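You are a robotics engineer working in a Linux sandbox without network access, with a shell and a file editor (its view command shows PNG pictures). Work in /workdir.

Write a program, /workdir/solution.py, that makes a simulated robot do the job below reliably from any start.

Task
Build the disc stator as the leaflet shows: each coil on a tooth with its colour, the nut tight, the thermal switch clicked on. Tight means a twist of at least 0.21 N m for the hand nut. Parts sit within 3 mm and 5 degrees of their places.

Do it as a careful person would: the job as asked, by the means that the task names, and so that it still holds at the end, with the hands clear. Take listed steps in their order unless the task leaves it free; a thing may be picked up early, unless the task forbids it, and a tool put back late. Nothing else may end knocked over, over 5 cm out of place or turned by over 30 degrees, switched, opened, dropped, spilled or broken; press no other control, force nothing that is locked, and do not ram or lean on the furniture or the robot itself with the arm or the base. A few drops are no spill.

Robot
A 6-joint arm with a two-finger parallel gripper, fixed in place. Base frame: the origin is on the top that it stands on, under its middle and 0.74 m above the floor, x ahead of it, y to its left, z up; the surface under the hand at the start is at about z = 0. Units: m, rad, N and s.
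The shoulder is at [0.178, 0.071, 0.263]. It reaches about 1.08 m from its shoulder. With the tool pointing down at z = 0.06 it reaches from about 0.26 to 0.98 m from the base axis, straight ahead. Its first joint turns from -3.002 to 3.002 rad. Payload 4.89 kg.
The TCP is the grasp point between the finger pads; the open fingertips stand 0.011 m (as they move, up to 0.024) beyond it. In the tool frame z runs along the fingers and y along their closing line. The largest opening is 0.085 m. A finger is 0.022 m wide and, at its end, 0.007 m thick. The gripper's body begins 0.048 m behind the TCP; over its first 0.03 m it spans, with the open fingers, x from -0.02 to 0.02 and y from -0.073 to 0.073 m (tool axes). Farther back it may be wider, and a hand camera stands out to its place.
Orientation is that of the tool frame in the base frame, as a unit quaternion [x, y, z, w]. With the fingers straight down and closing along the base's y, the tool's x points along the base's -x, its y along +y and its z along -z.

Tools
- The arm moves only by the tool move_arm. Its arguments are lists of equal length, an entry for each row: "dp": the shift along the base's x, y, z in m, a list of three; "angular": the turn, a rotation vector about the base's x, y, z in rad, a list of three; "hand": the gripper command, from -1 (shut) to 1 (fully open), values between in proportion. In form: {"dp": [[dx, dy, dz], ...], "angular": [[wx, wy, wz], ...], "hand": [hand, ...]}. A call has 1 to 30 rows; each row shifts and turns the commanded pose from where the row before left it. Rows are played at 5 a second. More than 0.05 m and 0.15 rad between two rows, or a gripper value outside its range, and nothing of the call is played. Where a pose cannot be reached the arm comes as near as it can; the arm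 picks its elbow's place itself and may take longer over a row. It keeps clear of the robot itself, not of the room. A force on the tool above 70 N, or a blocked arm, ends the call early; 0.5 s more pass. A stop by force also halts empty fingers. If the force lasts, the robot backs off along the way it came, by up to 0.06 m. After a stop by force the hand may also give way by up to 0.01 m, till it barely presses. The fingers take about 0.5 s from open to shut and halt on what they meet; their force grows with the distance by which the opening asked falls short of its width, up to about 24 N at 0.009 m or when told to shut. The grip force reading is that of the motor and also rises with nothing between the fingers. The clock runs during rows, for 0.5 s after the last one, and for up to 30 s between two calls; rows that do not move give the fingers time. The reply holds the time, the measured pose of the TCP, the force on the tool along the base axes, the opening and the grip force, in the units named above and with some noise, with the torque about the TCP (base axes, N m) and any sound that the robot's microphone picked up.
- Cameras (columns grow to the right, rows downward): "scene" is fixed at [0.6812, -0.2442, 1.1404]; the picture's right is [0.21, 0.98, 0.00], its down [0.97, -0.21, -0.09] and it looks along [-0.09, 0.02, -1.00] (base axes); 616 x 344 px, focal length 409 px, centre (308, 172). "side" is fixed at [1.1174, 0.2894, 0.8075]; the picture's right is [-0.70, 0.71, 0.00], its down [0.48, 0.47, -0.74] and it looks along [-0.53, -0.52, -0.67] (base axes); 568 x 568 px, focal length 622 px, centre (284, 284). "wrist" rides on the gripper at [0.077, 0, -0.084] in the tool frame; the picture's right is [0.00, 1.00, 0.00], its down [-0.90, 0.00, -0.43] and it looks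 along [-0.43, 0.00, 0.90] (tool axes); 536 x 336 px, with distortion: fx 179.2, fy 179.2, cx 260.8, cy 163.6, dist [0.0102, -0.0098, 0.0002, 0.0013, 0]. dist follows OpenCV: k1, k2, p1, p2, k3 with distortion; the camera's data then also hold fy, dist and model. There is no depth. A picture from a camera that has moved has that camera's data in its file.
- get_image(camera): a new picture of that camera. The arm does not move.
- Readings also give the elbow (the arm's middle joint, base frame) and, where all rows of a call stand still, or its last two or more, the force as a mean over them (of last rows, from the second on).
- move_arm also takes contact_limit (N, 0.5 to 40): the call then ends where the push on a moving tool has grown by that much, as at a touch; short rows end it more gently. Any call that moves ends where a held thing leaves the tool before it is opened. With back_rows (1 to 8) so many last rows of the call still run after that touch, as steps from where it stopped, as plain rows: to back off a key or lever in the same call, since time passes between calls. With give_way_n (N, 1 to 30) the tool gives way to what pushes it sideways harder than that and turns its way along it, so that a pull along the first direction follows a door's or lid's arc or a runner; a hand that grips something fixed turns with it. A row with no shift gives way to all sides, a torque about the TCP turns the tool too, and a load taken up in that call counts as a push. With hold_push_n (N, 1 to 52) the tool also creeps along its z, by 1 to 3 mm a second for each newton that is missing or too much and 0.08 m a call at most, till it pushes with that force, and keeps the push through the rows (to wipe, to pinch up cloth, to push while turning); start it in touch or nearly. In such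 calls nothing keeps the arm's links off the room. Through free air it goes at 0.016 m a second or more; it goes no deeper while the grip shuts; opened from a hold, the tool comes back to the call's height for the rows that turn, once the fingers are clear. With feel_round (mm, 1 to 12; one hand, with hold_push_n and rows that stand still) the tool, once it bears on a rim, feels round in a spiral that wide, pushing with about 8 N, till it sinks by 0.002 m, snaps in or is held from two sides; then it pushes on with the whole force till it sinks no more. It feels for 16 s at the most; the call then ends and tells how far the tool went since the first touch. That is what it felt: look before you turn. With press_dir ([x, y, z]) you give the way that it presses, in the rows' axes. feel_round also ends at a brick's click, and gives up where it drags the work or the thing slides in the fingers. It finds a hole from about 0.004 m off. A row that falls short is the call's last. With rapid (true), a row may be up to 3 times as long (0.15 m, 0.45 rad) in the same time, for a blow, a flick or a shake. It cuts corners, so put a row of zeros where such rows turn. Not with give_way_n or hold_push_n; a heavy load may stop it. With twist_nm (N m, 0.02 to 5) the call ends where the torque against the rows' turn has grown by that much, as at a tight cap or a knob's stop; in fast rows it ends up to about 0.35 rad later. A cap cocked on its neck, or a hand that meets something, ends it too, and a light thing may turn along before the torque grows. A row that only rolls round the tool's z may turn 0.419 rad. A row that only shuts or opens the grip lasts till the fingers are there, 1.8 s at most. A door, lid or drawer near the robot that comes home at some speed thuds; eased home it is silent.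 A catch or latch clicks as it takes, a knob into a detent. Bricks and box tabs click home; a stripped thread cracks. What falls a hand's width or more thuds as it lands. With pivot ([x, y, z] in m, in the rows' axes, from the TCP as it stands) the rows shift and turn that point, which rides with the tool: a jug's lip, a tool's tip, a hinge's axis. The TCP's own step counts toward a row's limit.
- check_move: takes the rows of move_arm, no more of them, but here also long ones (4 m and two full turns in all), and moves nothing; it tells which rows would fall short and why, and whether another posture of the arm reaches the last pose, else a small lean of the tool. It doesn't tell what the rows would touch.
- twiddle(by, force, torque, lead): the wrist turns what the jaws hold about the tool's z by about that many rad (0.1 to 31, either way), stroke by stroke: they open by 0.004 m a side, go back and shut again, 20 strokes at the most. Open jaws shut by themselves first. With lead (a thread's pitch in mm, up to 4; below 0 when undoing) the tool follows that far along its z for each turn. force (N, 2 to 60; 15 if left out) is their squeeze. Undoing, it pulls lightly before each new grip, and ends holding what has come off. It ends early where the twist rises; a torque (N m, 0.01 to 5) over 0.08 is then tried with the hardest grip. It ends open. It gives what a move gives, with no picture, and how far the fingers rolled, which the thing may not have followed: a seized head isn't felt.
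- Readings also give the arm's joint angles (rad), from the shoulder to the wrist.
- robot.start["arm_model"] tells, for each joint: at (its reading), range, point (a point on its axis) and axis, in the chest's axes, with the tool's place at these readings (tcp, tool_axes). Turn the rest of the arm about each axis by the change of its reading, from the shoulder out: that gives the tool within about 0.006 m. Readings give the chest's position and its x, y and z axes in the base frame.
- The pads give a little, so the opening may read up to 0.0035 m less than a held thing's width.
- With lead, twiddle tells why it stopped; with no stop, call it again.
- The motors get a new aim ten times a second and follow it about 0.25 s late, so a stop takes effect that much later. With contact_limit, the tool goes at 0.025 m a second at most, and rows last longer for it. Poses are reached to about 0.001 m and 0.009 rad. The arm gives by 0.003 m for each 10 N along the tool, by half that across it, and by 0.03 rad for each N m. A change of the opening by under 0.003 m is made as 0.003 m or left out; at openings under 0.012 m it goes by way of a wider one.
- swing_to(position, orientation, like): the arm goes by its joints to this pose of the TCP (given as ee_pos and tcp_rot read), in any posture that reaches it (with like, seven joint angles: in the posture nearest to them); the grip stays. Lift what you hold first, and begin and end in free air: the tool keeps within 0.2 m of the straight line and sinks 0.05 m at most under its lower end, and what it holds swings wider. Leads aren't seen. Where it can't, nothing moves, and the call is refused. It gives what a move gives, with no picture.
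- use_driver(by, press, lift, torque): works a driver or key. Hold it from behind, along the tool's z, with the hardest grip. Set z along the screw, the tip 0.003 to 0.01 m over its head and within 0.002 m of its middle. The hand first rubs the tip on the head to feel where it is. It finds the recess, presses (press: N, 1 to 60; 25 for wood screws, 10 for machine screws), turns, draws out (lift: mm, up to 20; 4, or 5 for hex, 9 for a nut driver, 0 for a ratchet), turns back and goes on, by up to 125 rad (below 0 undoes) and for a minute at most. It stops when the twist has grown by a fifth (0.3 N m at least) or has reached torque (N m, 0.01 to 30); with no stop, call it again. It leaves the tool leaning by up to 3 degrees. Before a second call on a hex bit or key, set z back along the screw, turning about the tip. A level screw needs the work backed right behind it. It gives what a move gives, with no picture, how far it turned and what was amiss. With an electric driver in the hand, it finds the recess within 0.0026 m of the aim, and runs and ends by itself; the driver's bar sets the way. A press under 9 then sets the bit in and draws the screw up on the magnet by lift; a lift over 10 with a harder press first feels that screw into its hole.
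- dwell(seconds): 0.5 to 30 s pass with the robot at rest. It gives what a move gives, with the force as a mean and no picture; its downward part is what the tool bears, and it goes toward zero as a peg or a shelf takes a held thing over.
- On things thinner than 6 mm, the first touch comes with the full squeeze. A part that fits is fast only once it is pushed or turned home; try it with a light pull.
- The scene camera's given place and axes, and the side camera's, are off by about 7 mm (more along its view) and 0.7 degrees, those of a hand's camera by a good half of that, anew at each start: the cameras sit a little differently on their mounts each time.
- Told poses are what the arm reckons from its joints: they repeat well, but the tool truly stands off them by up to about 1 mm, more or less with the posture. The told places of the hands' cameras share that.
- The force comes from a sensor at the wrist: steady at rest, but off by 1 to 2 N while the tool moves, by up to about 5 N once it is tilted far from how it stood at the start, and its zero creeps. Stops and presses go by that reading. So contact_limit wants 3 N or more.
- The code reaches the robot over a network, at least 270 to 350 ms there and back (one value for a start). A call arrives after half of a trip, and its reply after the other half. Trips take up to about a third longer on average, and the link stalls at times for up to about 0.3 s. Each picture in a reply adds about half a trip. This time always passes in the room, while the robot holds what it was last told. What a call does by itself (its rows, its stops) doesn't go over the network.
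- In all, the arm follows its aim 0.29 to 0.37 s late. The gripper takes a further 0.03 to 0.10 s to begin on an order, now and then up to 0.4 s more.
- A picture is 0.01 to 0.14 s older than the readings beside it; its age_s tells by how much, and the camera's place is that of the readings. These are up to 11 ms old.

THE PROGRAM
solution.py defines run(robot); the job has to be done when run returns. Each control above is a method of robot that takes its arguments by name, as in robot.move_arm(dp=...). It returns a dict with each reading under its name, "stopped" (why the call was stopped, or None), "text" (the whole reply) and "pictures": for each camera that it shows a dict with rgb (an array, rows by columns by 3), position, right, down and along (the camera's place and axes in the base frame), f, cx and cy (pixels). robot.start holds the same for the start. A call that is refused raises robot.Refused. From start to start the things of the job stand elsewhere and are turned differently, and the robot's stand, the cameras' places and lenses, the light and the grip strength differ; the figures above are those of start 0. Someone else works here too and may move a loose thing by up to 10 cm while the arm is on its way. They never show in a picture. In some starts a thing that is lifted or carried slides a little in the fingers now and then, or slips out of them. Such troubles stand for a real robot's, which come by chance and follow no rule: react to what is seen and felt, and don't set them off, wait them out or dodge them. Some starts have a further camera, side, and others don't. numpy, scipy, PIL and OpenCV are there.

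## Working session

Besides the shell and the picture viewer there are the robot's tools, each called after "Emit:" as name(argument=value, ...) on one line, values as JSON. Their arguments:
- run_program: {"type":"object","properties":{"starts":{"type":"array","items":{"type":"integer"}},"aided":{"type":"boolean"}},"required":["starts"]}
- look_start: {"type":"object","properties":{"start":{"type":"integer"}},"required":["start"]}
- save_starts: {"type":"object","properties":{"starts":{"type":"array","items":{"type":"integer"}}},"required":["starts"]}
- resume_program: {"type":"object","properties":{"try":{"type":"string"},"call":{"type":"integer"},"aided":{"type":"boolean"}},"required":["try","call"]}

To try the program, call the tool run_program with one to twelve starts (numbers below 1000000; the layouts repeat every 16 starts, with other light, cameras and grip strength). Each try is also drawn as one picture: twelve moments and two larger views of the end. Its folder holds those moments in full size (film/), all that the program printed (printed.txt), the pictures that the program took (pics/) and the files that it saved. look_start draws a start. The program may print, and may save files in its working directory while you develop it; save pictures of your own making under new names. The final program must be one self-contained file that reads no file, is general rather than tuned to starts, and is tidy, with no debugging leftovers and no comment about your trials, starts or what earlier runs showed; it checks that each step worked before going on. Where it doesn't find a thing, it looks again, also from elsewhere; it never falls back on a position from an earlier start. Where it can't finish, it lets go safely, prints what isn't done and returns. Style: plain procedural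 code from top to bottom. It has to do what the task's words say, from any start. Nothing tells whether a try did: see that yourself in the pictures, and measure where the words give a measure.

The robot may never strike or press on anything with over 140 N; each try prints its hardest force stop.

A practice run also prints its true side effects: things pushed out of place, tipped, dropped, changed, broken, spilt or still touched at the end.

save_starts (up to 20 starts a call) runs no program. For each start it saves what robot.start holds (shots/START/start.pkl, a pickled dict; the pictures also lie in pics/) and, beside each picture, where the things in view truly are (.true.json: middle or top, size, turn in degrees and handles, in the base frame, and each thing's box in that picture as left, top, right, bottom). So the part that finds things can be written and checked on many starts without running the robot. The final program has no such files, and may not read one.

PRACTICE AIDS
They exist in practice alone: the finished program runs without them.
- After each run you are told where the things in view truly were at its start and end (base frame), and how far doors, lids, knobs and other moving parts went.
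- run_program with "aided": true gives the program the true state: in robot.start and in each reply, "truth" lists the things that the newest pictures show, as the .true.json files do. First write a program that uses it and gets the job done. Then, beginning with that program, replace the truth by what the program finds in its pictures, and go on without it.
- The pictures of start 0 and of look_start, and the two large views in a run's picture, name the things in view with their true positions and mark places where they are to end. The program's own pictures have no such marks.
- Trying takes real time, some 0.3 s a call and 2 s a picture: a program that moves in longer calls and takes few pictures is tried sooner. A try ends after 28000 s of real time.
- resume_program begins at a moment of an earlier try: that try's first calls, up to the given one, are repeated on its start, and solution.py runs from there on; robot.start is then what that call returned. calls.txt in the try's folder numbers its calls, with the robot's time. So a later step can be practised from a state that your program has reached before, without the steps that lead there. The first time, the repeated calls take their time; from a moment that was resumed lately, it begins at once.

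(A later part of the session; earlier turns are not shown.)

```bash
cd /workdir && cat src/a_base.py src/b_move.py
```

```text
"""Builds the disc stator: nine coils, the centre bush, the connection board, the hand nut, the thermal switch.

A pose is a pair (position, axes) in the base frame. A part's pose is that of its middle, with z up when fitted.
"""
from contextlib import suppress
from types import SimpleNamespace

import cv2
import numpy as np
from scipy.optimize import least_squares
from scipy.spatial.transform import Rotation

PI = np.pi
UP = np.array([0.0, 0.0, 1.0])
STILL = [0.0, 0.0, 0.0]

# The arm and its hand.
SHOULDER = np.array([0.06, 0.0, 0.263])
UPPER_ARM, FOREARM, SIDE_OFFSET, WRIST_LINK, HAND_LENGTH = 0.425, 0.392, 0.134, 0.1, 0.242
ROLL_LIMIT, FOLD_LIMIT = 2.93, 1.1
FULL_OPENING, GRIP_PLAY, LOOK_BACK = 0.085, 0.014, 0.11
CAMERA_PLACE, CAMERA_TILT = np.array([0.0768, 0.0, -0.0845]), 0.4455
CLEAR_ROWS = 187

# What stands round the work: the robot's raised plate and its post, and the leaflets behind the stator.
STAND_MIDDLE, STAND_HALF = np.array([0.015, -0.02, 0.08]), np.array([0.135, 0.195, 0.02])
POST = (-0.087, -0.17, 0.03, 1.0)
LEAFLET_GAP, LEAFLET_SLOPE, LEAFLET_TOP, WALL_GAP = 0.2, np.radians(58), 0.265, 0.44
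LEAFLET_MIDDLES, LEAFLET_HALF = np.array([-0.012, 0.65]), 0.25
CLUTTER_TOP = 0.03

# The stator, in its own frame: x points from the stud to the switch holder.
PLATE_HALF, PLATE_TOP, SEAT, TOOTH_TOP, STUD_TOP = 0.111, 0.010, 0.022, 0.049, 0.076
COIL_RING, DOT_RING, DOT_RADIUS = 0.061, 0.0635, 0.0063
TAB_RING, BOARD_SEAT, NUT_SEAT, NUT_TRAVEL = 0.100, 0.046, 0.064, 0.009
STATOR_PILLARS = ((0, 0, 0.088, 0.05), (0, 0, 0.045, 0.065), (0, 0, 0.016, 0.081), (0.1, 0, 0.015, 0.032),
                  (0, 0.1, 0.013, 0.032), (0, -0.1, 0.013, 0.032))
TOOTH_ANGLES = (np.arange(9) + 0.5) * 2 * PI / 9
THREAD_PITCH, NUT_TWISTS = 1.5, (0.3, 0.3, 0.3, 0.3, 0.27, 0.24)

# The parts: their sizes, and their tints (log red/green, log blue/green) beside the table's.
COILS = ("red coil", "yellow coil", "blue coil")
BUSH, BOARD, NUT, SWITCH = "centre bush", "connection board", "hand nut", "thermal switch"
ROUND = (BUSH, BOARD, NUT)
SIZES = {**{coil: (0.044, 0.051, 0.024) for coil in COILS}, BUSH: (0.034, 0.034, 0.024),
         BOARD: (0.090, 0.090, 0.018), NUT: (0.032, 0.032, 0.016), SWITCH: (0.0206, 0.0146, 0.026)}
TINTS = {"red coil": (0.65, 0.05), "yellow coil": (0.13, -0.56), "blue coil": (-0.24, 0.49), BUSH: (-0.07, 0.10),
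         BOARD: (-0.18, -0.22), NUT: (0.13, -0.48), SWITCH: (-0.04, 0.08)}
CONTRASTS = {"red coil": (2.2, -1.1, -1.1), "yellow coil": (1.0, 1.0, -2.0), "blue coil": (-1.1, -1.1, 2.2),
             BUSH: (-5.0, 0.0, 5.0), BOARD: (2.5, -2.5, 0.0), NUT: (3.0, 1.5, -4.5), SWITCH: (0.0, 0.5, 1.5)}
COIL_GRIPS = ((0.0, 0.0, 0.0, 0.044), (0.0087, 0.0022, 1.222, 0.048), (0.0, 0.0053, 0.733, 0.053))
COIL_HOLE = np.array([[-0.0146, 0.008, 0], [-0.0146, -0.008, 0], [0.0146, -0.0186, 0], [0.0146, 0.0186, 0]])
COIL_WALL = 0.0074

# How far a part may be shifted along, and turned about, the base's axes when it is fitted to a picture.
ON_TABLE, ON_SEAT = (0.005, 0.005, 0.0, 0.0, 0.0, 0.2), (0.002, 0.002, 0.0, 0.0, 0.0, 0.03)
IN_HAND, ANYHOW = (0.0001, 0.0001, 0.004, 0.0, 0.0, 0.0), (0.005, 0.005, 0.005, 0.2, 0.2, 0.2)

S = SimpleNamespace()


class Setback(Exception):
    """A step went wrong and may be tried again."""


class Unfinished(Exception):
    """The job cannot be carried on."""


# ---------------------------------------------------------------- poses

def turn(vector):
    return cv2.Rodrigues(np.array(vector, float))[0]


def turn_between(axes_from, axes_to):
    return Rotation.from_matrix(axes_to @ axes_from.T).as_rotvec()


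def heading(angle):
    return np.array([np.cos(angle), np.sin(angle), 0.0])


def bearing(vector):
    return np.arctan2(vector[1], vector[0])


def apart(a, b):
    """The distance between two points as seen from above."""
    return np.hypot(a[0] - b[0], a[1] - b[1])


def compose(a, b):
    return a[0] + a[1] @ b[0], a[1] @ b[1]


def invert(pose):
    return -pose[1].T @ pose[0], pose[1].T


def shifted(pose, shift):
    return pose[0] + shift, pose[1]


def backed(pose, distance):
    """The tool pose drawn back along the fingers."""
    return shifted(pose, -distance * pose[1][:, 2])


def tool_axes(yaw, pitch=0.0):
    """Fingers down with the camera towards yaw; a positive pitch raises the camera's side."""
    return turn(yaw * UP) @ np.diag([1.0, -1.0, -1.0]) @ turn([0, pitch, 0])


# ---------------------------------------------------------------- the arm's posture

def posture_of(pose):
    """Swing of the base, reach and height of the forearm's end, and the three angles of the wrist.

    S.wrist is 1 while the wrist stands ahead of the forearm's end, and -1 while it is folded back.
    """
    side, along = pose[1][:, 0], pose[1][:, 2]
    wrist = pose[0] - HAND_LENGTH * along - SHOULDER
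    swing = bearing(wrist) - np.arcsin(SIDE_OFFSET / max(np.hypot(*wrist[:2]), SIDE_OFFSET))
    ahead, left = heading(swing), heading(swing + PI / 2)
    link = np.cross(along, left)
    link /= np.linalg.norm(link)
    dip = np.arctan2(-link[2], link @ ahead) + (1 - S.wrist) * PI / 2
    link *= S.wrist
    end = wrist - WRIST_LINK * link
    return np.array([swing, end @ ahead, end[2], dip, S.wrist * np.arccos(along @ left),
                     np.arctan2(np.cross(side, link) @ along, -link @ side)])


def pose_of(posture):
    swing, reach, height, dip, lean, roll = posture
    link = turn(swing * UP) @ turn([0, dip, 0])
    wrist = SHOULDER + turn(swing * UP) @ [reach, SIDE_OFFSET, height] + WRIST_LINK * link[:, 0]
    axes = link @ turn([PI / 2 - lean, 0, 0]) @ np.diag([-1.0, 1.0, -1.0]) @ turn(roll * UP)
    return wrist + HAND_LENGTH * axes[:, 2], axes


def joints_of(posture):
    """The joint angles, as the robot reads them."""
    swing, reach, height, dip, lean, roll = posture
    stretch = reach ** 2 + height ** 2 - UPPER_ARM ** 2 - FOREARM ** 2
    elbow = np.arccos(np.clip(stretch / (2 * UPPER_ARM * FOREARM), -1, 1))
    shoulder = np.arctan2(reach, height) - np.arctan2(FOREARM * np.sin(elbow), UPPER_ARM + FOREARM * np.cos(elbow))
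    return np.array([swing, shoulder, 0.0, elbow, shoulder + elbow - dip, lean, roll])


def reach_to_spare(posture):
    """How far the posture is from the arm's limits and the forearm from the post; below zero it is out of reach."""
    stretch, joints = np.hypot(posture[1], posture[2]), joints_of(posture)
    ahead, left, _ = (np.array(POST[:3]) - SHOULDER) @ turn(posture[0] * UP)
    post = np.hypot(max(min(UPPER_ARM * np.sin(joints[1]), posture[1]) - ahead, 0), min(left, 0))
    return min(stretch - 0.16, 0.805 - stretch, posture[1] - 0.08, post - 0.082, 0.03 - min(left, ahead),
               0.2 * (ROLL_LIMIT - abs(joints[6])), 0.2 * (joints[4] + FOLD_LIMIT))


def tip_length(opening):
    """How far the fingertips stand beyond the TCP."""
    return 0.024 - 0.057 + np.sqrt(0.057 ** 2 - (opening / 2 - 0.0063) ** 2)


# ---------------------------------------------------------------- pictures

def project(picture, points):
    x, y, z = ((points - picture.position) @ picture.axes).T
    z = np.maximum(z, 1e-3)
    x, y = np.clip(x / z, -2, 2), np.clip(y / z, -2, 2)
    k1, k2, p1, p2, k3 = picture.dist
    r2 = x * x + y * y
    gain = 1 + r2 * (k1 + r2 * (k2 + r2 * k3))
    u = x * gain + 2 * p1 * x * y + p2 * (r2 + 2 * x * x)
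    v = y * gain + 2 * p2 * x * y + p1 * (r2 + 2 * y * y)
    return np.stack([u.T, v.T], -1) * picture.focal + picture.centre


def remounted(picture, mount):
    """The picture with its camera shifted and turned a little on its mount."""
    position, axes = compose((picture.position, picture.axes), (mount[:3], turn(mount[3:])))
    return SimpleNamespace(**{**vars(picture), "position": position, "axes": axes})


def read_picture(shot, camera):
    axes = Rotation.from_matrix(np.column_stack([shot["right"], shot["down"], shot["along"]])).as_matrix()
    rgb = np.asarray(shot["rgb"], np.float32)
    return SimpleNamespace(rgb=rgb, position=np.array(shot["position"], float), axes=axes,
                           focal=np.array([shot["f"], shot.get("fy", shot["f"])]),
                           centre=np.array([shot["cx"], shot["cy"]]), dist=shot.get("dist", np.zeros(5)),
                           rows=CLEAR_ROWS if camera == "wrist" else len(rgb))


def sample(image, pixels):
    pixels = np.asarray(pixels, np.float32)
    grid = pixels if pixels.ndim == 3 else pixels[None]
    values = cv2.remap(image, grid, None, cv2.INTER_CUBIC, borderMode=cv2.BORDER_REPLICATE)
    return values if pixels.ndim == 3 else values[0]


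def in_view(picture, pixels):
    """Which pixels lie in the part of the picture that the fingers never hide."""
    u, v = pixels[..., 0], pixels[..., 1]
    return (u > 2) & (u < picture.rgb.shape[1] - 3) & (v > 2) & (v < picture.rows - 3)


def square(half, step):
    """Points of a level square grid round the origin."""
    line = np.arange(-round(half / step), round(half / step) + 1) * step
    x, y = np.meshgrid(line, line)
    return np.stack([x, y, np.zeros_like(x)], -1)


def tint(rgb):
    logs = np.log(np.maximum(rgb, 0) + 4)
    return np.stack([logs[..., 0] - logs[..., 1], logs[..., 2] - logs[..., 1]], -1)


# ---------------------------------------------------------------- keeping clear

def hand_balls(opening):
    """Balls that cover the hand, in the tool frame: x, y, z, radius and the room wanted round each."""
    y, tip = opening / 2, tip_length(opening)
    finger = [(x, y + 0.004, tip - z, 0.005, 0.003) for x in (-0.006, 0.006) for z in (0.005, 0.016, 0.028)]
    finger += [(0, y + 0.016, tip - 0.052, 0.016, 0.008), (0, 0.022 + 0.7 * y, -0.06, 0.022, 0.012)]
    body = [(0, 0, -0.088, 0.04, 0.015), (0, 0, -0.13, 0.042, 0.015), (0, 0, -0.19, 0.045, 0.02),
            (-0.042, 0, -0.08, 0.024, 0.012), (-0.042, 0, -0.105, 0.024, 0.012), (0.082, 0, -0.097, 0.021, 0.015)]
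    return np.array(finger + [(x, -y, *rest) for x, y, *rest in finger] + body)


def arm_balls(pose, posture):
    """Balls that cover the wrist and the forearm, in the base frame."""
    ahead, shoulder = heading(posture[0]), joints_of(posture)[1]
    elbow = SHOULDER + UPPER_ARM * (np.sin(shoulder) * ahead + np.cos(shoulder) * UP)
    end = SHOULDER + posture[1] * ahead + posture[2] * UP
    wrist = [pose[0] - HAND_LENGTH * pose[1][:, 2], end + SIDE_OFFSET * heading(posture[0] + PI / 2), end]
    return np.array([(*point, 0.06, 0.03) for point in wrist]
                    + [(*(end + share * (elbow - end)), 0.045, 0.01) for share in (0.25, 0.5)])


def box_distance(points, half):
    beyond = np.abs(points) - half
    return np.linalg.norm(np.maximum(beyond, 0), axis=-1) + np.minimum(beyond.max(-1), 0)


def pillar_distance(points, pillars):
    """Distance to the nearest of some upright cylinders, each given as x, y, radius and top."""
    pillars = np.array(pillars)
    radial = np.linalg.norm(points[:, None, :2] - pillars[:, :2], axis=2)
    return box_distance(np.stack([radial, np.abs(points[:, 2:]) + 0 * radial], -1), pillars[:, 2:]).min(1)


def room_at(points, ignore=None):
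    """Distance from points to all that stands on the table; ignore is a loose part or the stator."""
    local = (points - S.stator[0]) @ S.stator[1]
    face = (local[:, 0] + LEAFLET_GAP) * np.sin(LEAFLET_SLOPE) + local[:, 2] * np.cos(LEAFLET_SLOPE)
    side = np.abs(local[:, 1:2] - LEAFLET_MIDDLES).min(1) - LEAFLET_HALF
    leaflet = np.max([face, side, local[:, 2] - LEAFLET_TOP], axis=0)
    if ignore is not None and ignore is not S.stator:
        leaflet = np.maximum(leaflet, 0.06 - np.linalg.norm(points - ignore.pose[0], axis=1))
    distances = [leaflet, local[:, 0] + WALL_GAP, box_distance(points - STAND_MIDDLE, STAND_HALF)]
    pillars = [POST] + [(*part.pose[0][:2], spread_of(part.kind), part.top) for part in S.loose if part is not ignore]
    if ignore is not S.stator:
        distances += [box_distance(local, [PLATE_HALF, PLATE_HALF, PLATE_TOP]), pillar_distance(local, STATOR_PILLARS)]
    return np.min(distances + [pillar_distance(points, pillars)], axis=0)


def spread_of(kind):
    """The radius of a part as seen from above."""
    return 0.031 if kind in COILS else 0.016 if kind == SWITCH else SIZES[kind][0] / 2


def strain(pose, opening, ignore=None, floor=0.0, load=None):
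    """Zero for an easy pose, about one for each place where it comes to touch, infinite out of reach."""
    posture = posture_of(pose)
    spare = reach_to_spare(posture)
    if spare < 0:
        return np.inf
    balls = hand_balls(opening) if load is None else np.vstack([hand_balls(opening), load])
    balls[:, :3] = pose[0] + balls[:, :3] @ pose[1].T
    balls = np.vstack([balls, arm_balls(pose, posture)])
    room = np.minimum(room_at(balls[:, :3], ignore), balls[:, 2] - floor) - balls[:, 3]
    return (np.maximum(1 - room / balls[:, 4], 0) ** 2).sum() + 0.1 * max(1 - spare / 0.03, 0) ** 2


def load_balls():
    """Balls round the foot of the held part, in the tool frame."""
    if S.held is None:
        return None
    position, axes = S.held.pose
    radius, depth = spread_of(S.held.kind), SIZES[S.held.kind][2] / 2
    foot = position - depth * here()[1][2]
    level = here()[1].T
    return np.array([(*(foot + level @ (radius * heading(a))), 0.0, 0.008) for a in np.arange(8) * PI / 4])


# ---------------------------------------------------------------- moving

def here():
    return np.array(S.now["ee_pos"]), Rotation.from_quat(S.now["tcp_rot"]).as_matrix()


def note(reply):
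    """Keeps the readings of a reply, and notices when the held part has left the fingers."""
    S.now = reply
    if S.held is not None and reply["opening"] < S.held.width - 0.008:
        kind, S.held, S.last_seen = S.held.kind, None, here()[0] * [1, 1, 0]
        raise Setback(f"the {kind} slipped out of the fingers")
    return reply


def play(shifts, turns, **options):
    """Plays rows with the present grip; returns why they ended early, or None."""
    command = float(np.clip(2 * S.opening / FULL_OPENING - 1, -1, 1))
    for first in range(0, len(shifts), 30):
        rows = slice(first, first + 30)
        reply = note(S.robot.move_arm(dp=np.array(shifts[rows]).tolist(), angular=np.array(turns[rows]).tolist(),
                                      hand=[command] * len(shifts[rows]), **options))
        if reply["stopped"] or "out of reach" in reply["text"]:
            return reply["stopped"] or "out of reach"
    return None


def rows_through(poses, step=0.048, angle=0.145):
    shifts, turns = [], []
    for a, b in zip([here()] + poses, poses):
        shift, rotation = b[0] - a[0], turn_between(a[1], b[1])
        count = int(max(np.linalg.norm(shift) / step, np.linalg.norm(rotation) / angle)) + 1
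        shifts += [shift / count] * count
        turns += [rotation / count] * count
    return shifts, turns


def glide(*poses):
    """Moves through some poses; an arm that cannot go on rises a little, towards the middle of its reach."""
    trouble = play(*rows_through(list(poses)))
    if trouble == "out of reach":
        outwards = heading(bearing(here()[0] - SHOULDER)) * np.sign(0.6 - apart(here()[0], SHOULDER))
        play(*rows_through([shifted(here(), 0.06 * UP + 0.04 * outwards)]))
    if trouble:
        raise Setback(f"the arm stopped on its way: {trouble}")


def settle(pose):
    """Moves straight to a pose close by and takes out what error is left."""
    for _ in range(2):
        if np.linalg.norm(here()[0] - pose[0]) > 0.0006 or np.linalg.norm(turn_between(here()[1], pose[1])) > 0.01:
            glide(pose)


def feel_to(pose, force=6):
    """Moves slowly straight to a pose; true if it met something on the way."""
    return play(*rows_through([pose], step=0.004), contact_limit=force) is not None


def set_opening(opening):
    S.opening = opening
    play([STILL], [STILL])


def route(goal):
    """The lowest clear way to a pose: straight up, round the base, and straight down."""
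    start = here()
    first, last = posture_of(start), posture_of(goal)
    count = int(max(np.abs(last - first) / [0.07, 0.04, 1, 0.1, 0.1, 0.1])) + 1
    line = [pose_of(first + (last - first) * share) for share in np.linspace(0, 1, count + 1)]
    slope = np.linspace(start[0][2], goal[0][2], count + 1)
    heights = np.arange(slope.min(), max(slope.max(), 0.45) + 0.01, 0.01)
    columns = [[(np.array([*position[:2], z]), axes) for z in heights] for position, axes in line]
    columns = [[pose for pose in column if reach_to_spare(posture_of(pose)) > 0.002] or column for column in columns]
    opening, load, options = max(S.now["opening"], S.opening), load_balls(), []
    for height in heights[::2]:
        way = [min(column, key=lambda pose: abs(pose[0][2] - max(z, height))) for column, z in zip(columns, slope)]
        worst = max(strain(pose, opening, floor=CLUTTER_TOP, load=load) for pose in way)
        options.append((min(worst, 1e6) + 0.5 * height, way))
        if worst < 0.15:
            break
    log('route', min(option[0] for option in options), goal[0]) if min(option[0] for option in options) > 0.8 else None
    return min(options, key=lambda option: option[0])[1] + [goal]


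def travel(goal):
    glide(*route(goal))


def within_reach(*poses):
    """Asks the robot whether it can travel to the first pose and go on straight through the others."""
    way = route(poses[0])
    shifts, turns = rows_through(way[:-1:len(way) // 16 + 1] + way[-2:] + list(poses[1:]), step=2.0, angle=2.0)
    return not S.robot.check_move(dp=np.array(shifts).tolist(), angular=np.array(turns).tolist(),
                                  hand=[1.0] * len(shifts)).get("would fall short")


def take_posture(posture):
    """Swings the arm into a posture by its joints, unless it stands so already."""
    joints, (position, axes) = joints_of(posture), pose_of(posture)
    if np.abs(joints - S.now["joint angles"]).max() > 0.3:
        with suppress(S.robot.Refused):
            note(S.robot.swing_to(position=position.tolist(), orientation=Rotation.from_matrix(axes).as_quat().tolist(),
                                  like=joints.tolist()))
    S.wrist = np.sign(S.now["joint angles"][5])
    if np.abs(joints - S.now["joint angles"]).max() > 0.3:
        raise Setback("the arm found no way into the posture that it needs")


def fold_wrist(side):
    """Folds the wrist back (-1) or ahead (1), in free air on the open side of the stator."""
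    if S.wrist != side:
        swing = bearing(S.stator[0] - SHOULDER) + 0.3
        before, after = (np.array([swing, 0.42, 0.18, (1 - s) * PI / 2, s * PI / 2, 0]) for s in (S.wrist, side))
        travel(pose_of(before))
        take_posture(after)


def effort(pose):
    """A small cost for the way from the present pose."""
    return 0.01 * np.abs(posture_of(pose) - posture_of(here()))[[0, 3, 4, 5]].sum()


# ---------------------------------------------------------------- looking

def is_table(tints):
    return (np.abs(tints[..., 1] - tints[..., 0]) < 0.07) & (np.abs(tints.sum(-1)) < 0.12)


def balanced(picture):
    """The picture with its colours scaled so that the bare table is about one, and its saturation as a fourth."""
    rgb = picture.rgb / np.float32(np.exp([S.table_tint[0], 0, S.table_tint[1]]))
    tints = tint(cv2.GaussianBlur(rgb, (0, 0), 1.2))
    green = rgb[:picture.rows, :, 1]
    table = green[is_table(tints[:picture.rows]) & (green > np.median(green) / 2)]
    level = np.median(table) if table.size > 2000 else np.percentile(green, 85)
    layers = np.dstack([rgb, np.ptp(rgb, axis=2)]) / np.float32(level)
    return SimpleNamespace(**vars(picture), layers=layers, tints=tints)


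def take_picture(camera="wrist"):
    picture = read_picture(S.robot.get_image(camera=camera)["pictures"][camera], camera)
    return balanced(remounted(picture, S.mount) if camera == "wrist" else picture)


def viewpoint(target, distance, yaw, pitch):
    """The tool pose that shows the target a little above the middle of the wrist picture."""
    axes, angle = tool_axes(yaw, pitch), 0.2 - CAMERA_TILT
    return target - axes @ (CAMERA_PLACE + distance * np.array([np.sin(angle), 0, np.cos(angle)])), axes


def look_at(target, distance, yaw=None, pitch=0.0):
    """Takes a wrist picture of a point, from an easy pose as near to the given yaw and pitch as may be."""
    options = []
    for heading_tried in (yaw or 0.0) + np.arange(16) * PI / 8:
        for pitch_tried in pitch + np.array([0, -0.25, 0.25, 0.5]):
            pose = viewpoint(target, distance, heading_tried, pitch_tried)
            wish = effort(pose) if yaw is None else 0.5 * (1 - np.cos(heading_tried - yaw))
            cost = strain(pose, FULL_OPENING, floor=CLUTTER_TOP) + wish + 0.2 * abs(pitch_tried - pitch)
            options.append((cost, pose))
    for cost, pose in sorted(options, key=lambda option: option[0])[:8]:
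        if cost < np.inf and within_reach(pose):
            travel(pose)
            break
    return take_picture()
```

```bash
cd /workdir && cat src/e_find.py src/f_handle.py
```

```text
# ---------------------------------------------------------------- keeping track of the loose parts

def forget(part):
    S.loose = [other for other in S.loose if other is not part]
    S.last_seen = part.pose[0] * [1, 1, 0]


def note_parts(picture, place, half):
    """Brings the list of loose parts up to date within a square; where two finds overlap the larger counts."""
    S.views = S.views[-40:] + [picture]
    S.loose = [part for part in S.loose if table_share(picture, face_points(part.kind, part.pose)) < 0.8]
    for kind in SIZES:
        for part in parts_in(picture, kind, place, half):
            overlap = [apart(other.pose[0], part.pose[0]) < 0.7 * (spread_of(kind) + spread_of(other.kind))
                       for other in S.loose]
            if all((spread_of(kind), part.sharpness) > (spread_of(other.kind), other.sharpness)
                   for other, clash in zip(S.loose, overlap) if clash):
                S.loose = [other for other, clash in zip(S.loose, overlap) if not clash] + [part]
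    log('parts', [(p.kind[:6], p.pose[0], round(p.quality, 2)) for p in S.loose if apart(p.pose[0], place) < half])


def known(kind):
    return [part for part in S.loose if part.kind == kind and not part.is_stuck]


def is_accounted_for(place, picture):
    """Whether a known part, loose or fitted, shows in the picture where this place does."""
    sight = (place - picture.position) / np.linalg.norm(place - picture.position)
    taken = S.loose + sum(S.filled.values(), [])
    return any(np.linalg.norm(np.cross(other.pose[0] - place, sight)) < 0.015 for other in taken)


def examine(kind, place, picture):
    """Looks from three more sides at a place seen in a picture, and notes a part of this kind, however it lies."""
    pictures = [picture] + [look_at(place, 0.2, yaw, 0.1) for yaw in (0.0, 2.1, 4.2)]
    pose, quality = fit_anyhow(pictures, kind, place)
    log('examine', kind, place, pose and (pose[0], pose[1][:, 2]), quality, pose and [has_its_colour(p, kind, pose) for p in pictures])
    if quality > (0.7 if kind == SWITCH else 0.45) and sum(has_its_colour(view, kind, pose) for view in pictures) > 2:
        if not all(is_accounted_for(pose[0], view) for view in pictures):
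            axes = pose[1] if pose[1][2, 2] > 0 else turned_over(pose[1])
            S.loose.append(loose_part(kind, (pose[0], axes), quality, np.inf, is_flat=False))


def odd_places(picture, kind, place, half):
    """Places where the picture hints at a part that does not lie flat on the table; the likeliest first."""
    hints = []
    for rest in resting_poses(kind, place, toppled=True):
        for lift in (0.0, 0.012, 0.024, 0.048):
            for pose in search(picture, kind, shifted(rest, lift * UP), half, most=100):
                if has_its_colour(picture, kind, pose) and room_at(pose[0][None])[0] > 0:
                    pose, quality = refine([picture], kind, pose, ANYHOW)
                    hints.append((quality, pose[0]))
    places = []
    for quality, hint in sorted(hints, key=lambda hint: -hint[0]):
        if quality > 0.45 and all(apart(hint, other) > 0.025 for other in places):
            places.append(hint)
            log('hint', kind, hint, quality, is_accounted_for(hint, picture))
    return [hint for hint in places if not is_accounted_for(hint, picture)]


def overview(yaw=None):
    """Views that together show the table round the stator: the place looked at, the distance and the yaw."""
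    places = [(0.12, 0.3), (-0.1, 0.3), (-0.14, 0), (-0.1, -0.3), (0.12, -0.3), (0.12, 0)]
    return [(on_stator(x, y, 0), 0.36, yaw) for x, y in places]


def survey(place, distance=0.28, yaw=None):
    note_parts(look_at(place, distance, yaw), place, 0.85 * distance)


def look_for(kind, count):
    """Searches until so many loose parts of a kind are known: first for flat ones, then for those that lie anyhow."""
    near = [(S.last_seen, distance, yaw) for distance, yaw in ((0.28, None), (0.22, 0.0), (0.22, 2.1), (0.22, 4.2))
            if S.last_seen is not None]
    far = [(on_stator(x, side * y, 0), 0.25, yaw) for yaw in (None, 2.5)
           for x, side in ((0.07, 1), (0.28, -1), (-0.14, 1)) for y in np.arange(-2, 3) * 0.24]
    for view in near + overview(yaw=0.0):
        if len(known(kind)) < count:
            survey(*view)
    for place, distance, yaw in near + far:
        if len(known(kind)) < count:
            survey(place, distance, yaw)
        if len(known(kind)) < count:
            for hint in odd_places(S.views[-1], kind, place, 0.85 * distance)[:2]:
                if len(known(kind)) < count:
                    examine(kind, hint, S.views[-1])
    if len(known(kind)) < count:
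        raise Unfinished(f"a {kind} was not found within reach")


def follow(part, picture):
    """Corrects a part's pose from a close picture; false if the picture does not show it there."""
    pose = part.pose
    if not part.is_flat:
        return has_its_colour(picture, part.kind, pose)
    for _ in range(2):
        pose, quality = refine([picture], part.kind, pose, ON_TABLE)
    log('follow', part.kind, pose[0], pose[0] - part.pose[0], turn_between(part.pose[1], pose[1])[2], quality)
    if quality < (0.76 if part.kind in COILS else 0.62) or not has_its_colour(picture, part.kind, pose):
        return False
    part.pose = pose
    return True


def confirm(part, picture):
    """Follows a part in a picture or, as shadows and reflections may hide it, in a few from elsewhere."""
    for pitch in (0.25, -0.2, None):
        if follow(part, picture):
            return
        is_gone = table_share(picture, face_points(part.kind, part.pose)) > 0.8
        if pitch is None or is_gone:
            break
        picture = look_at(part.pose[0], 0.22, pitch=pitch)
    forget(part)
    if not is_gone:
        examine(part.kind, part.pose[0], picture)
    raise Setback(f"the {part.kind} is not as it was seen before")


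def end_darkness(picture, pose, end):
    """How much darker the middle of one end of the switch is than its rim."""
    face = np.array([[x, y, end * SIZES[SWITCH][2] / 2] for x in (-0.003, 0, 0.003, -0.0088, 0.0088)
                     for y in (-0.001, 0, 0.001)])
    green = sample(picture.rgb, project(picture, pose[0] + face @ pose[1].T))[:, 1]
    return 1 - green[:9].mean() / green[9:].mean()


def read_switch(part):
    """Makes sure how the switch lies, and turns its pose so that the socket is at the end against z."""
    picture = look_at(part.pose[0], 0.17, pitch=0.25)
    seen = parts_in(picture, SWITCH, part.pose[0], 0.02)
    if not seen:
        forget(part)
        raise Setback("the thermal switch is not where it was seen")
    part.pose, darkness = seen[0].pose, {}
    for end in (1, -1):
        normal = end * part.pose[1][:, 2]
        for yaw, pitch in ((bearing(normal), -0.4), (bearing(-normal), 0.85)):
            if abs(normal[2]) < 0.5 and end not in darkness:
                picture = look_at(part.pose[0], 0.17, yaw, pitch)
                follow(part, picture)
            sight = picture.position - part.pose[0]
            if normal @ sight > 0.4 * np.linalg.norm(sight):
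                darkness[end] = end_darkness(picture, part.pose, end) - 0.15
    log('switch', part.pose, darkness)
    if not darkness:
        raise Setback("neither end of the thermal switch could be seen")
    if darkness.get(1, 0) > darkness.get(-1, 0):
        part.pose = part.pose[0], turned_over(part.pose[1])
    part.is_read = True


# ---------------------------------------------------------------- picking up and putting down

def grips_on(part):
    """Where the fingers can close on a part: the middle, the direction and the width of each grip."""
    position, axes = levelled(part.kind, part.pose)
    if part.kind == SWITCH:
        return [(position, bearing(axes[:, k]), SIZES[SWITCH][k]) for k in range(3) if abs(axes[2, k]) < 0.6]
    if on_side(axes):
        return [(position, bearing(axes[:, 2]) + angle, SIZES[part.kind][k]) for angle, k in ((PI / 2, 1), (0, 2))]
    if part.kind in COILS:
        return [(position + axes @ [x, side * y, 0], bearing(axes[:, 0]) + side * angle, width)
                for x, y, angle, width in COIL_GRIPS for side in ((1, -1) if angle else (1,))]
    return [(position, angle, 0.034 if part.kind == BUSH else 0.032) for angle in np.arange(12) * PI / 12]


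def grasps_on(part, grips, pitches, tip_height):
    """Tool poses for some grips, in the part's frame, with the fingertips so high above the part's foot."""
    grasps, level = [], levelled(part.kind, part.pose)
    foot = depth_of(part.kind, level[1])
    for middle, direction, width in grips:
        for yaw in (direction + PI / 2, direction - PI / 2):
            for pitch in pitches:
                axes = tool_axes(yaw, pitch)
                tip = middle + 0.008 * np.sin(pitch) * heading(yaw)
                tip[2] += tip_height - foot + 0.011 * abs(np.sin(pitch))
                grasp = compose(invert(level), backed((tip, axes), tip_length(width)))
                pose = compose(part.pose, grasp)
                cost = sum(strain(backed(pose, back), width + GRIP_PLAY, part) for back in (0, 0.05, LOOK_BACK))
                grasps.append(SimpleNamespace(pose=grasp, width=width, pitch=pitch,
                                              cost=cost + 0.3 * pitch ** 2 + effort(pose) + 0.3 * (width > 0.05)))
    return [grasp for grasp in grasps if grasp.cost < np.inf]


def can_grasp(part, grasp):
    pose = compose(part.pose, grasp.pose)
    return within_reach(backed(pose, LOOK_BACK), pose)


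def plan_fitting(part, seats):
    """The easiest upright grasp that also suits one of the seats, and that seat; or None."""
    if part.pose[1][2, 2] < 0.9 or not part.is_flat:
        return None
    options = []
    grips = grips_on(part)[:1] if part.kind in COILS + (SWITCH,) else grips_on(part)
    grasps = {height: grasps_on(part, grips, [0.0], height) for height in {seat.tip_height for seat in seats}}
    for seat in seats:
        for grasp in grasps[seat.tip_height]:
            for yaw in seat.turns:
                pose = seat.pose[0], turn(yaw * UP) @ seat.pose[1]
                tool = compose(pose, grasp.pose)
                cost = sum(strain(backed(tool, back), grasp.width + GRIP_PLAY, S.stator) for back in (0, 0.07))
                options.append((grasp.cost + cost + 0.01 * abs(posture_of(tool)[5]), grasp, pose))
    for cost, grasp, pose in sorted(options, key=lambda option: option[0])[:4]:
        tool = compose(pose, grasp.pose)
        if cost < 0.6 and can_grasp(part, grasp) and within_reach(backed(tool, 0.07), tool):
            return grasp, pose
    return None


def uprightness(kind, axes):
    """One for a part that stands as it is fitted; coils and the bush are alike at both ends."""
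    return abs(axes[2, 2]) if kind in COILS + (BUSH,) else axes[2, 2]


def ways_to_shift(part):
    """Grasps for moving a part elsewhere, easiest first, each with the axes that the part is to have there."""
    options, level = [], levelled(part.kind, part.pose)[1]
    pitches = np.radians([-45, -40, -30, -20, -10, 0, 10, 20, 30, 40, 45, 50, 55])
    heights = (0.006,) if part.kind == BOARD else (0.003,) if part.is_flat else (0.004, 0.011)
    for grasp in sum((grasps_on(part, grips_on(part), pitches, height) for height in heights), []):
        for tilt in (0, PI / 2, -PI / 2):
            axes = turn(tilt * level @ grasp.pose[1][:, 1]) @ level
            gain = uprightness(part.kind, axes) > min(uprightness(part.kind, level) + 0.5, 0.7)
            if -0.8 < grasp.pitch + tilt < 1.0 and (gain or tilt == 0):
                options.append((grasp.cost + (0 if gain else 1), grasp, axes))
    return sorted(options, key=lambda option: option[0])[:15]


def pick(part, grasp, rest):
    """Looks at a part once more from above the grasp, takes it and lifts it."""
    set_opening(grasp.width + GRIP_PLAY)
    travel(backed(compose(part.pose, grasp.pose), LOOK_BACK))
    confirm(part, take_picture())
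    pose = compose(part.pose, grasp.pose)
    if np.linalg.norm(here()[0] - backed(pose, LOOK_BACK)[0]) > 0.02:
        travel(backed(pose, LOOK_BACK))
    glide(backed(pose, 0.035))
    settle(backed(pose, 0.035))
    if not feel_to(pose):
        set_opening(0.0)
    forget(part)
    log('grip', part.kind, S.now["opening"], here()[0] - pose[0])
    if abs(S.now["opening"] - grasp.width) > (0.004 if grasp.width < 0.05 and part.is_flat else 0.012):
        is_there = S.now["opening"] > 0.01
        let_go(grasp.width + GRIP_PLAY)
        if is_there:
            examine(part.kind, part.pose[0], look_at(part.pose[0], 0.22))
        raise Setback(f"the fingers did not close on the {part.kind}")
    position, axes = compose(invert(here()), part.pose)
    position[1] = invert(grasp.pose)[0][1]
    S.held = SimpleNamespace(kind=part.kind, width=S.now["opening"], pose=(position, axes), rest=rest)
    glide(backed(pose, 0.06))


def let_go(opening):
    """Opens the fingers and draws them back."""
    S.held = None
    set_opening(opening)
    play(*rows_through([backed(here(), 0.06)]))


def free_spots(kind):
    """Bare places on the table that the upright hand reaches with ease, the handiest first."""
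    disc = square(0.05, 0.0125).reshape(-1, 3)
    spots = []
    for x in np.arange(-0.12, 0.33, 0.03):
        for y in np.arange(-0.42, 0.43, 0.03):
            spot = on_stator(x, y, 0.0)
            room = room_at(spot[None] + 0.01 * UP)[0] - spread_of(kind)
            if 0.38 < apart(spot, SHOULDER) < 0.8 and bearing(spot - SHOULDER) > -1.35 and room > 0.025:
                if any(table_share(view, spot + disc) > 0.97 for view in S.views):
                    spots.append((apart(spot, here()[0]) + 20 * max(0.07 - room, 0), spot))
    return [spot for _, spot in sorted(spots, key=lambda spot: spot[0])]


def put_down():
    """Sets the held part down on a free spot, lying as its entry rest tells, where it is easy to take again."""
    kind, options = S.held.kind, []
    for rank, spot in enumerate(free_spots(kind)[:50]):
        for yaw in np.arange(16) * PI / 8:
            axes = turn(yaw * UP) @ S.held.rest
            pose = spot + depth_of(kind, axes) * UP, axes
            tool = tool_for(pose)
            cost = sum(strain(backed(tool, back), S.held.width + GRIP_PLAY, floor=-0.004) for back in (0, 0.06))
            askew = np.sin(bearing(axes[:, 0]) - bearing(spot - SHOULDER)) ** 2
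            options.append((cost + 0.1 * askew + effort(tool) + 0.003 * rank, tool, pose))
    for cost, tool, pose in sorted(options, key=lambda option: option[0])[:150]:
        part = loose_part(kind, pose)
        handy = abs(pose[1][2, 2]) > 0.7 or any(way[0] < 0.8 for way in ways_to_shift(part))
        above, behind = shifted(tool, 0.03 * UP), backed(tool, 0.06)
        if cost < 4 and handy and within_reach(above, tool, behind, shifted(behind, 0.05 * UP)):
            travel(above)
            feel_to(shifted(tool, -0.004 * UP), 5)
            log('down', kind, pose[0], cost, here()[0] - tool[0])
            let_go(S.held.width + GRIP_PLAY)
            S.last_seen = pose[0] * [1, 1, 0]
            if kind == NUT:
                S.nut_top = pose[1][:, 2]
            return
    raise Unfinished(f"there is no free spot for the {kind}")


def shift_aside(part):
    """Moves a part that lies awkwardly to a free spot, and stands it up; behind the post that takes a folded wrist."""
    ways = {}
    for S.wrist in (-1, 1):
        ways[S.wrist] = ways_to_shift(part)
    for side in sorted(ways, key=lambda side: ways[side][0][0] - 0.15 * side if ways[side] else np.inf):
        for cost, grasp, rest in ways[side]:
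            if cost < 4:
                fold_wrist(side)
                if can_grasp(part, grasp):
                    log('shift', part.kind, part.pose[0], side, cost, grasp.pitch, grasp.width)
                    pick(part, grasp, rest)
                    put_down()
                    fold_wrist(1)
                    survey(S.last_seen)
                    return
    log('ways', [(side, [w[0] for w in ways[side][:3]]) for side in ways])
    part.is_stuck = True
    raise Setback(f"a {part.kind} lies out of reach")


def fetch(kind, seats):
    """Takes a part so that it can go straight down on a seat, moving it first if need be; returns where it goes."""
    for _ in range(5):
        look_for(kind, len(seats))
        parts = sorted(known(kind), key=lambda part: -part.quality)[:len(seats)]
        part = min(parts, key=lambda part: apart(part.pose[0], S.stator[0]))
        if kind == SWITCH and part.is_flat and not part.is_read:
            read_switch(part)
        if kind == NUT and part.pose[1][:, 2] @ S.nut_top < -0.5:
            part.pose = part.pose[0], turned_over(part.pose[1])
        plan = plan_fitting(part, seats)
        if plan:
            pick(part, plan[0], part.pose[1])
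            return plan[1]
        shift_aside(part)
    raise Setback(f"the {kind} could not be laid ready")
```

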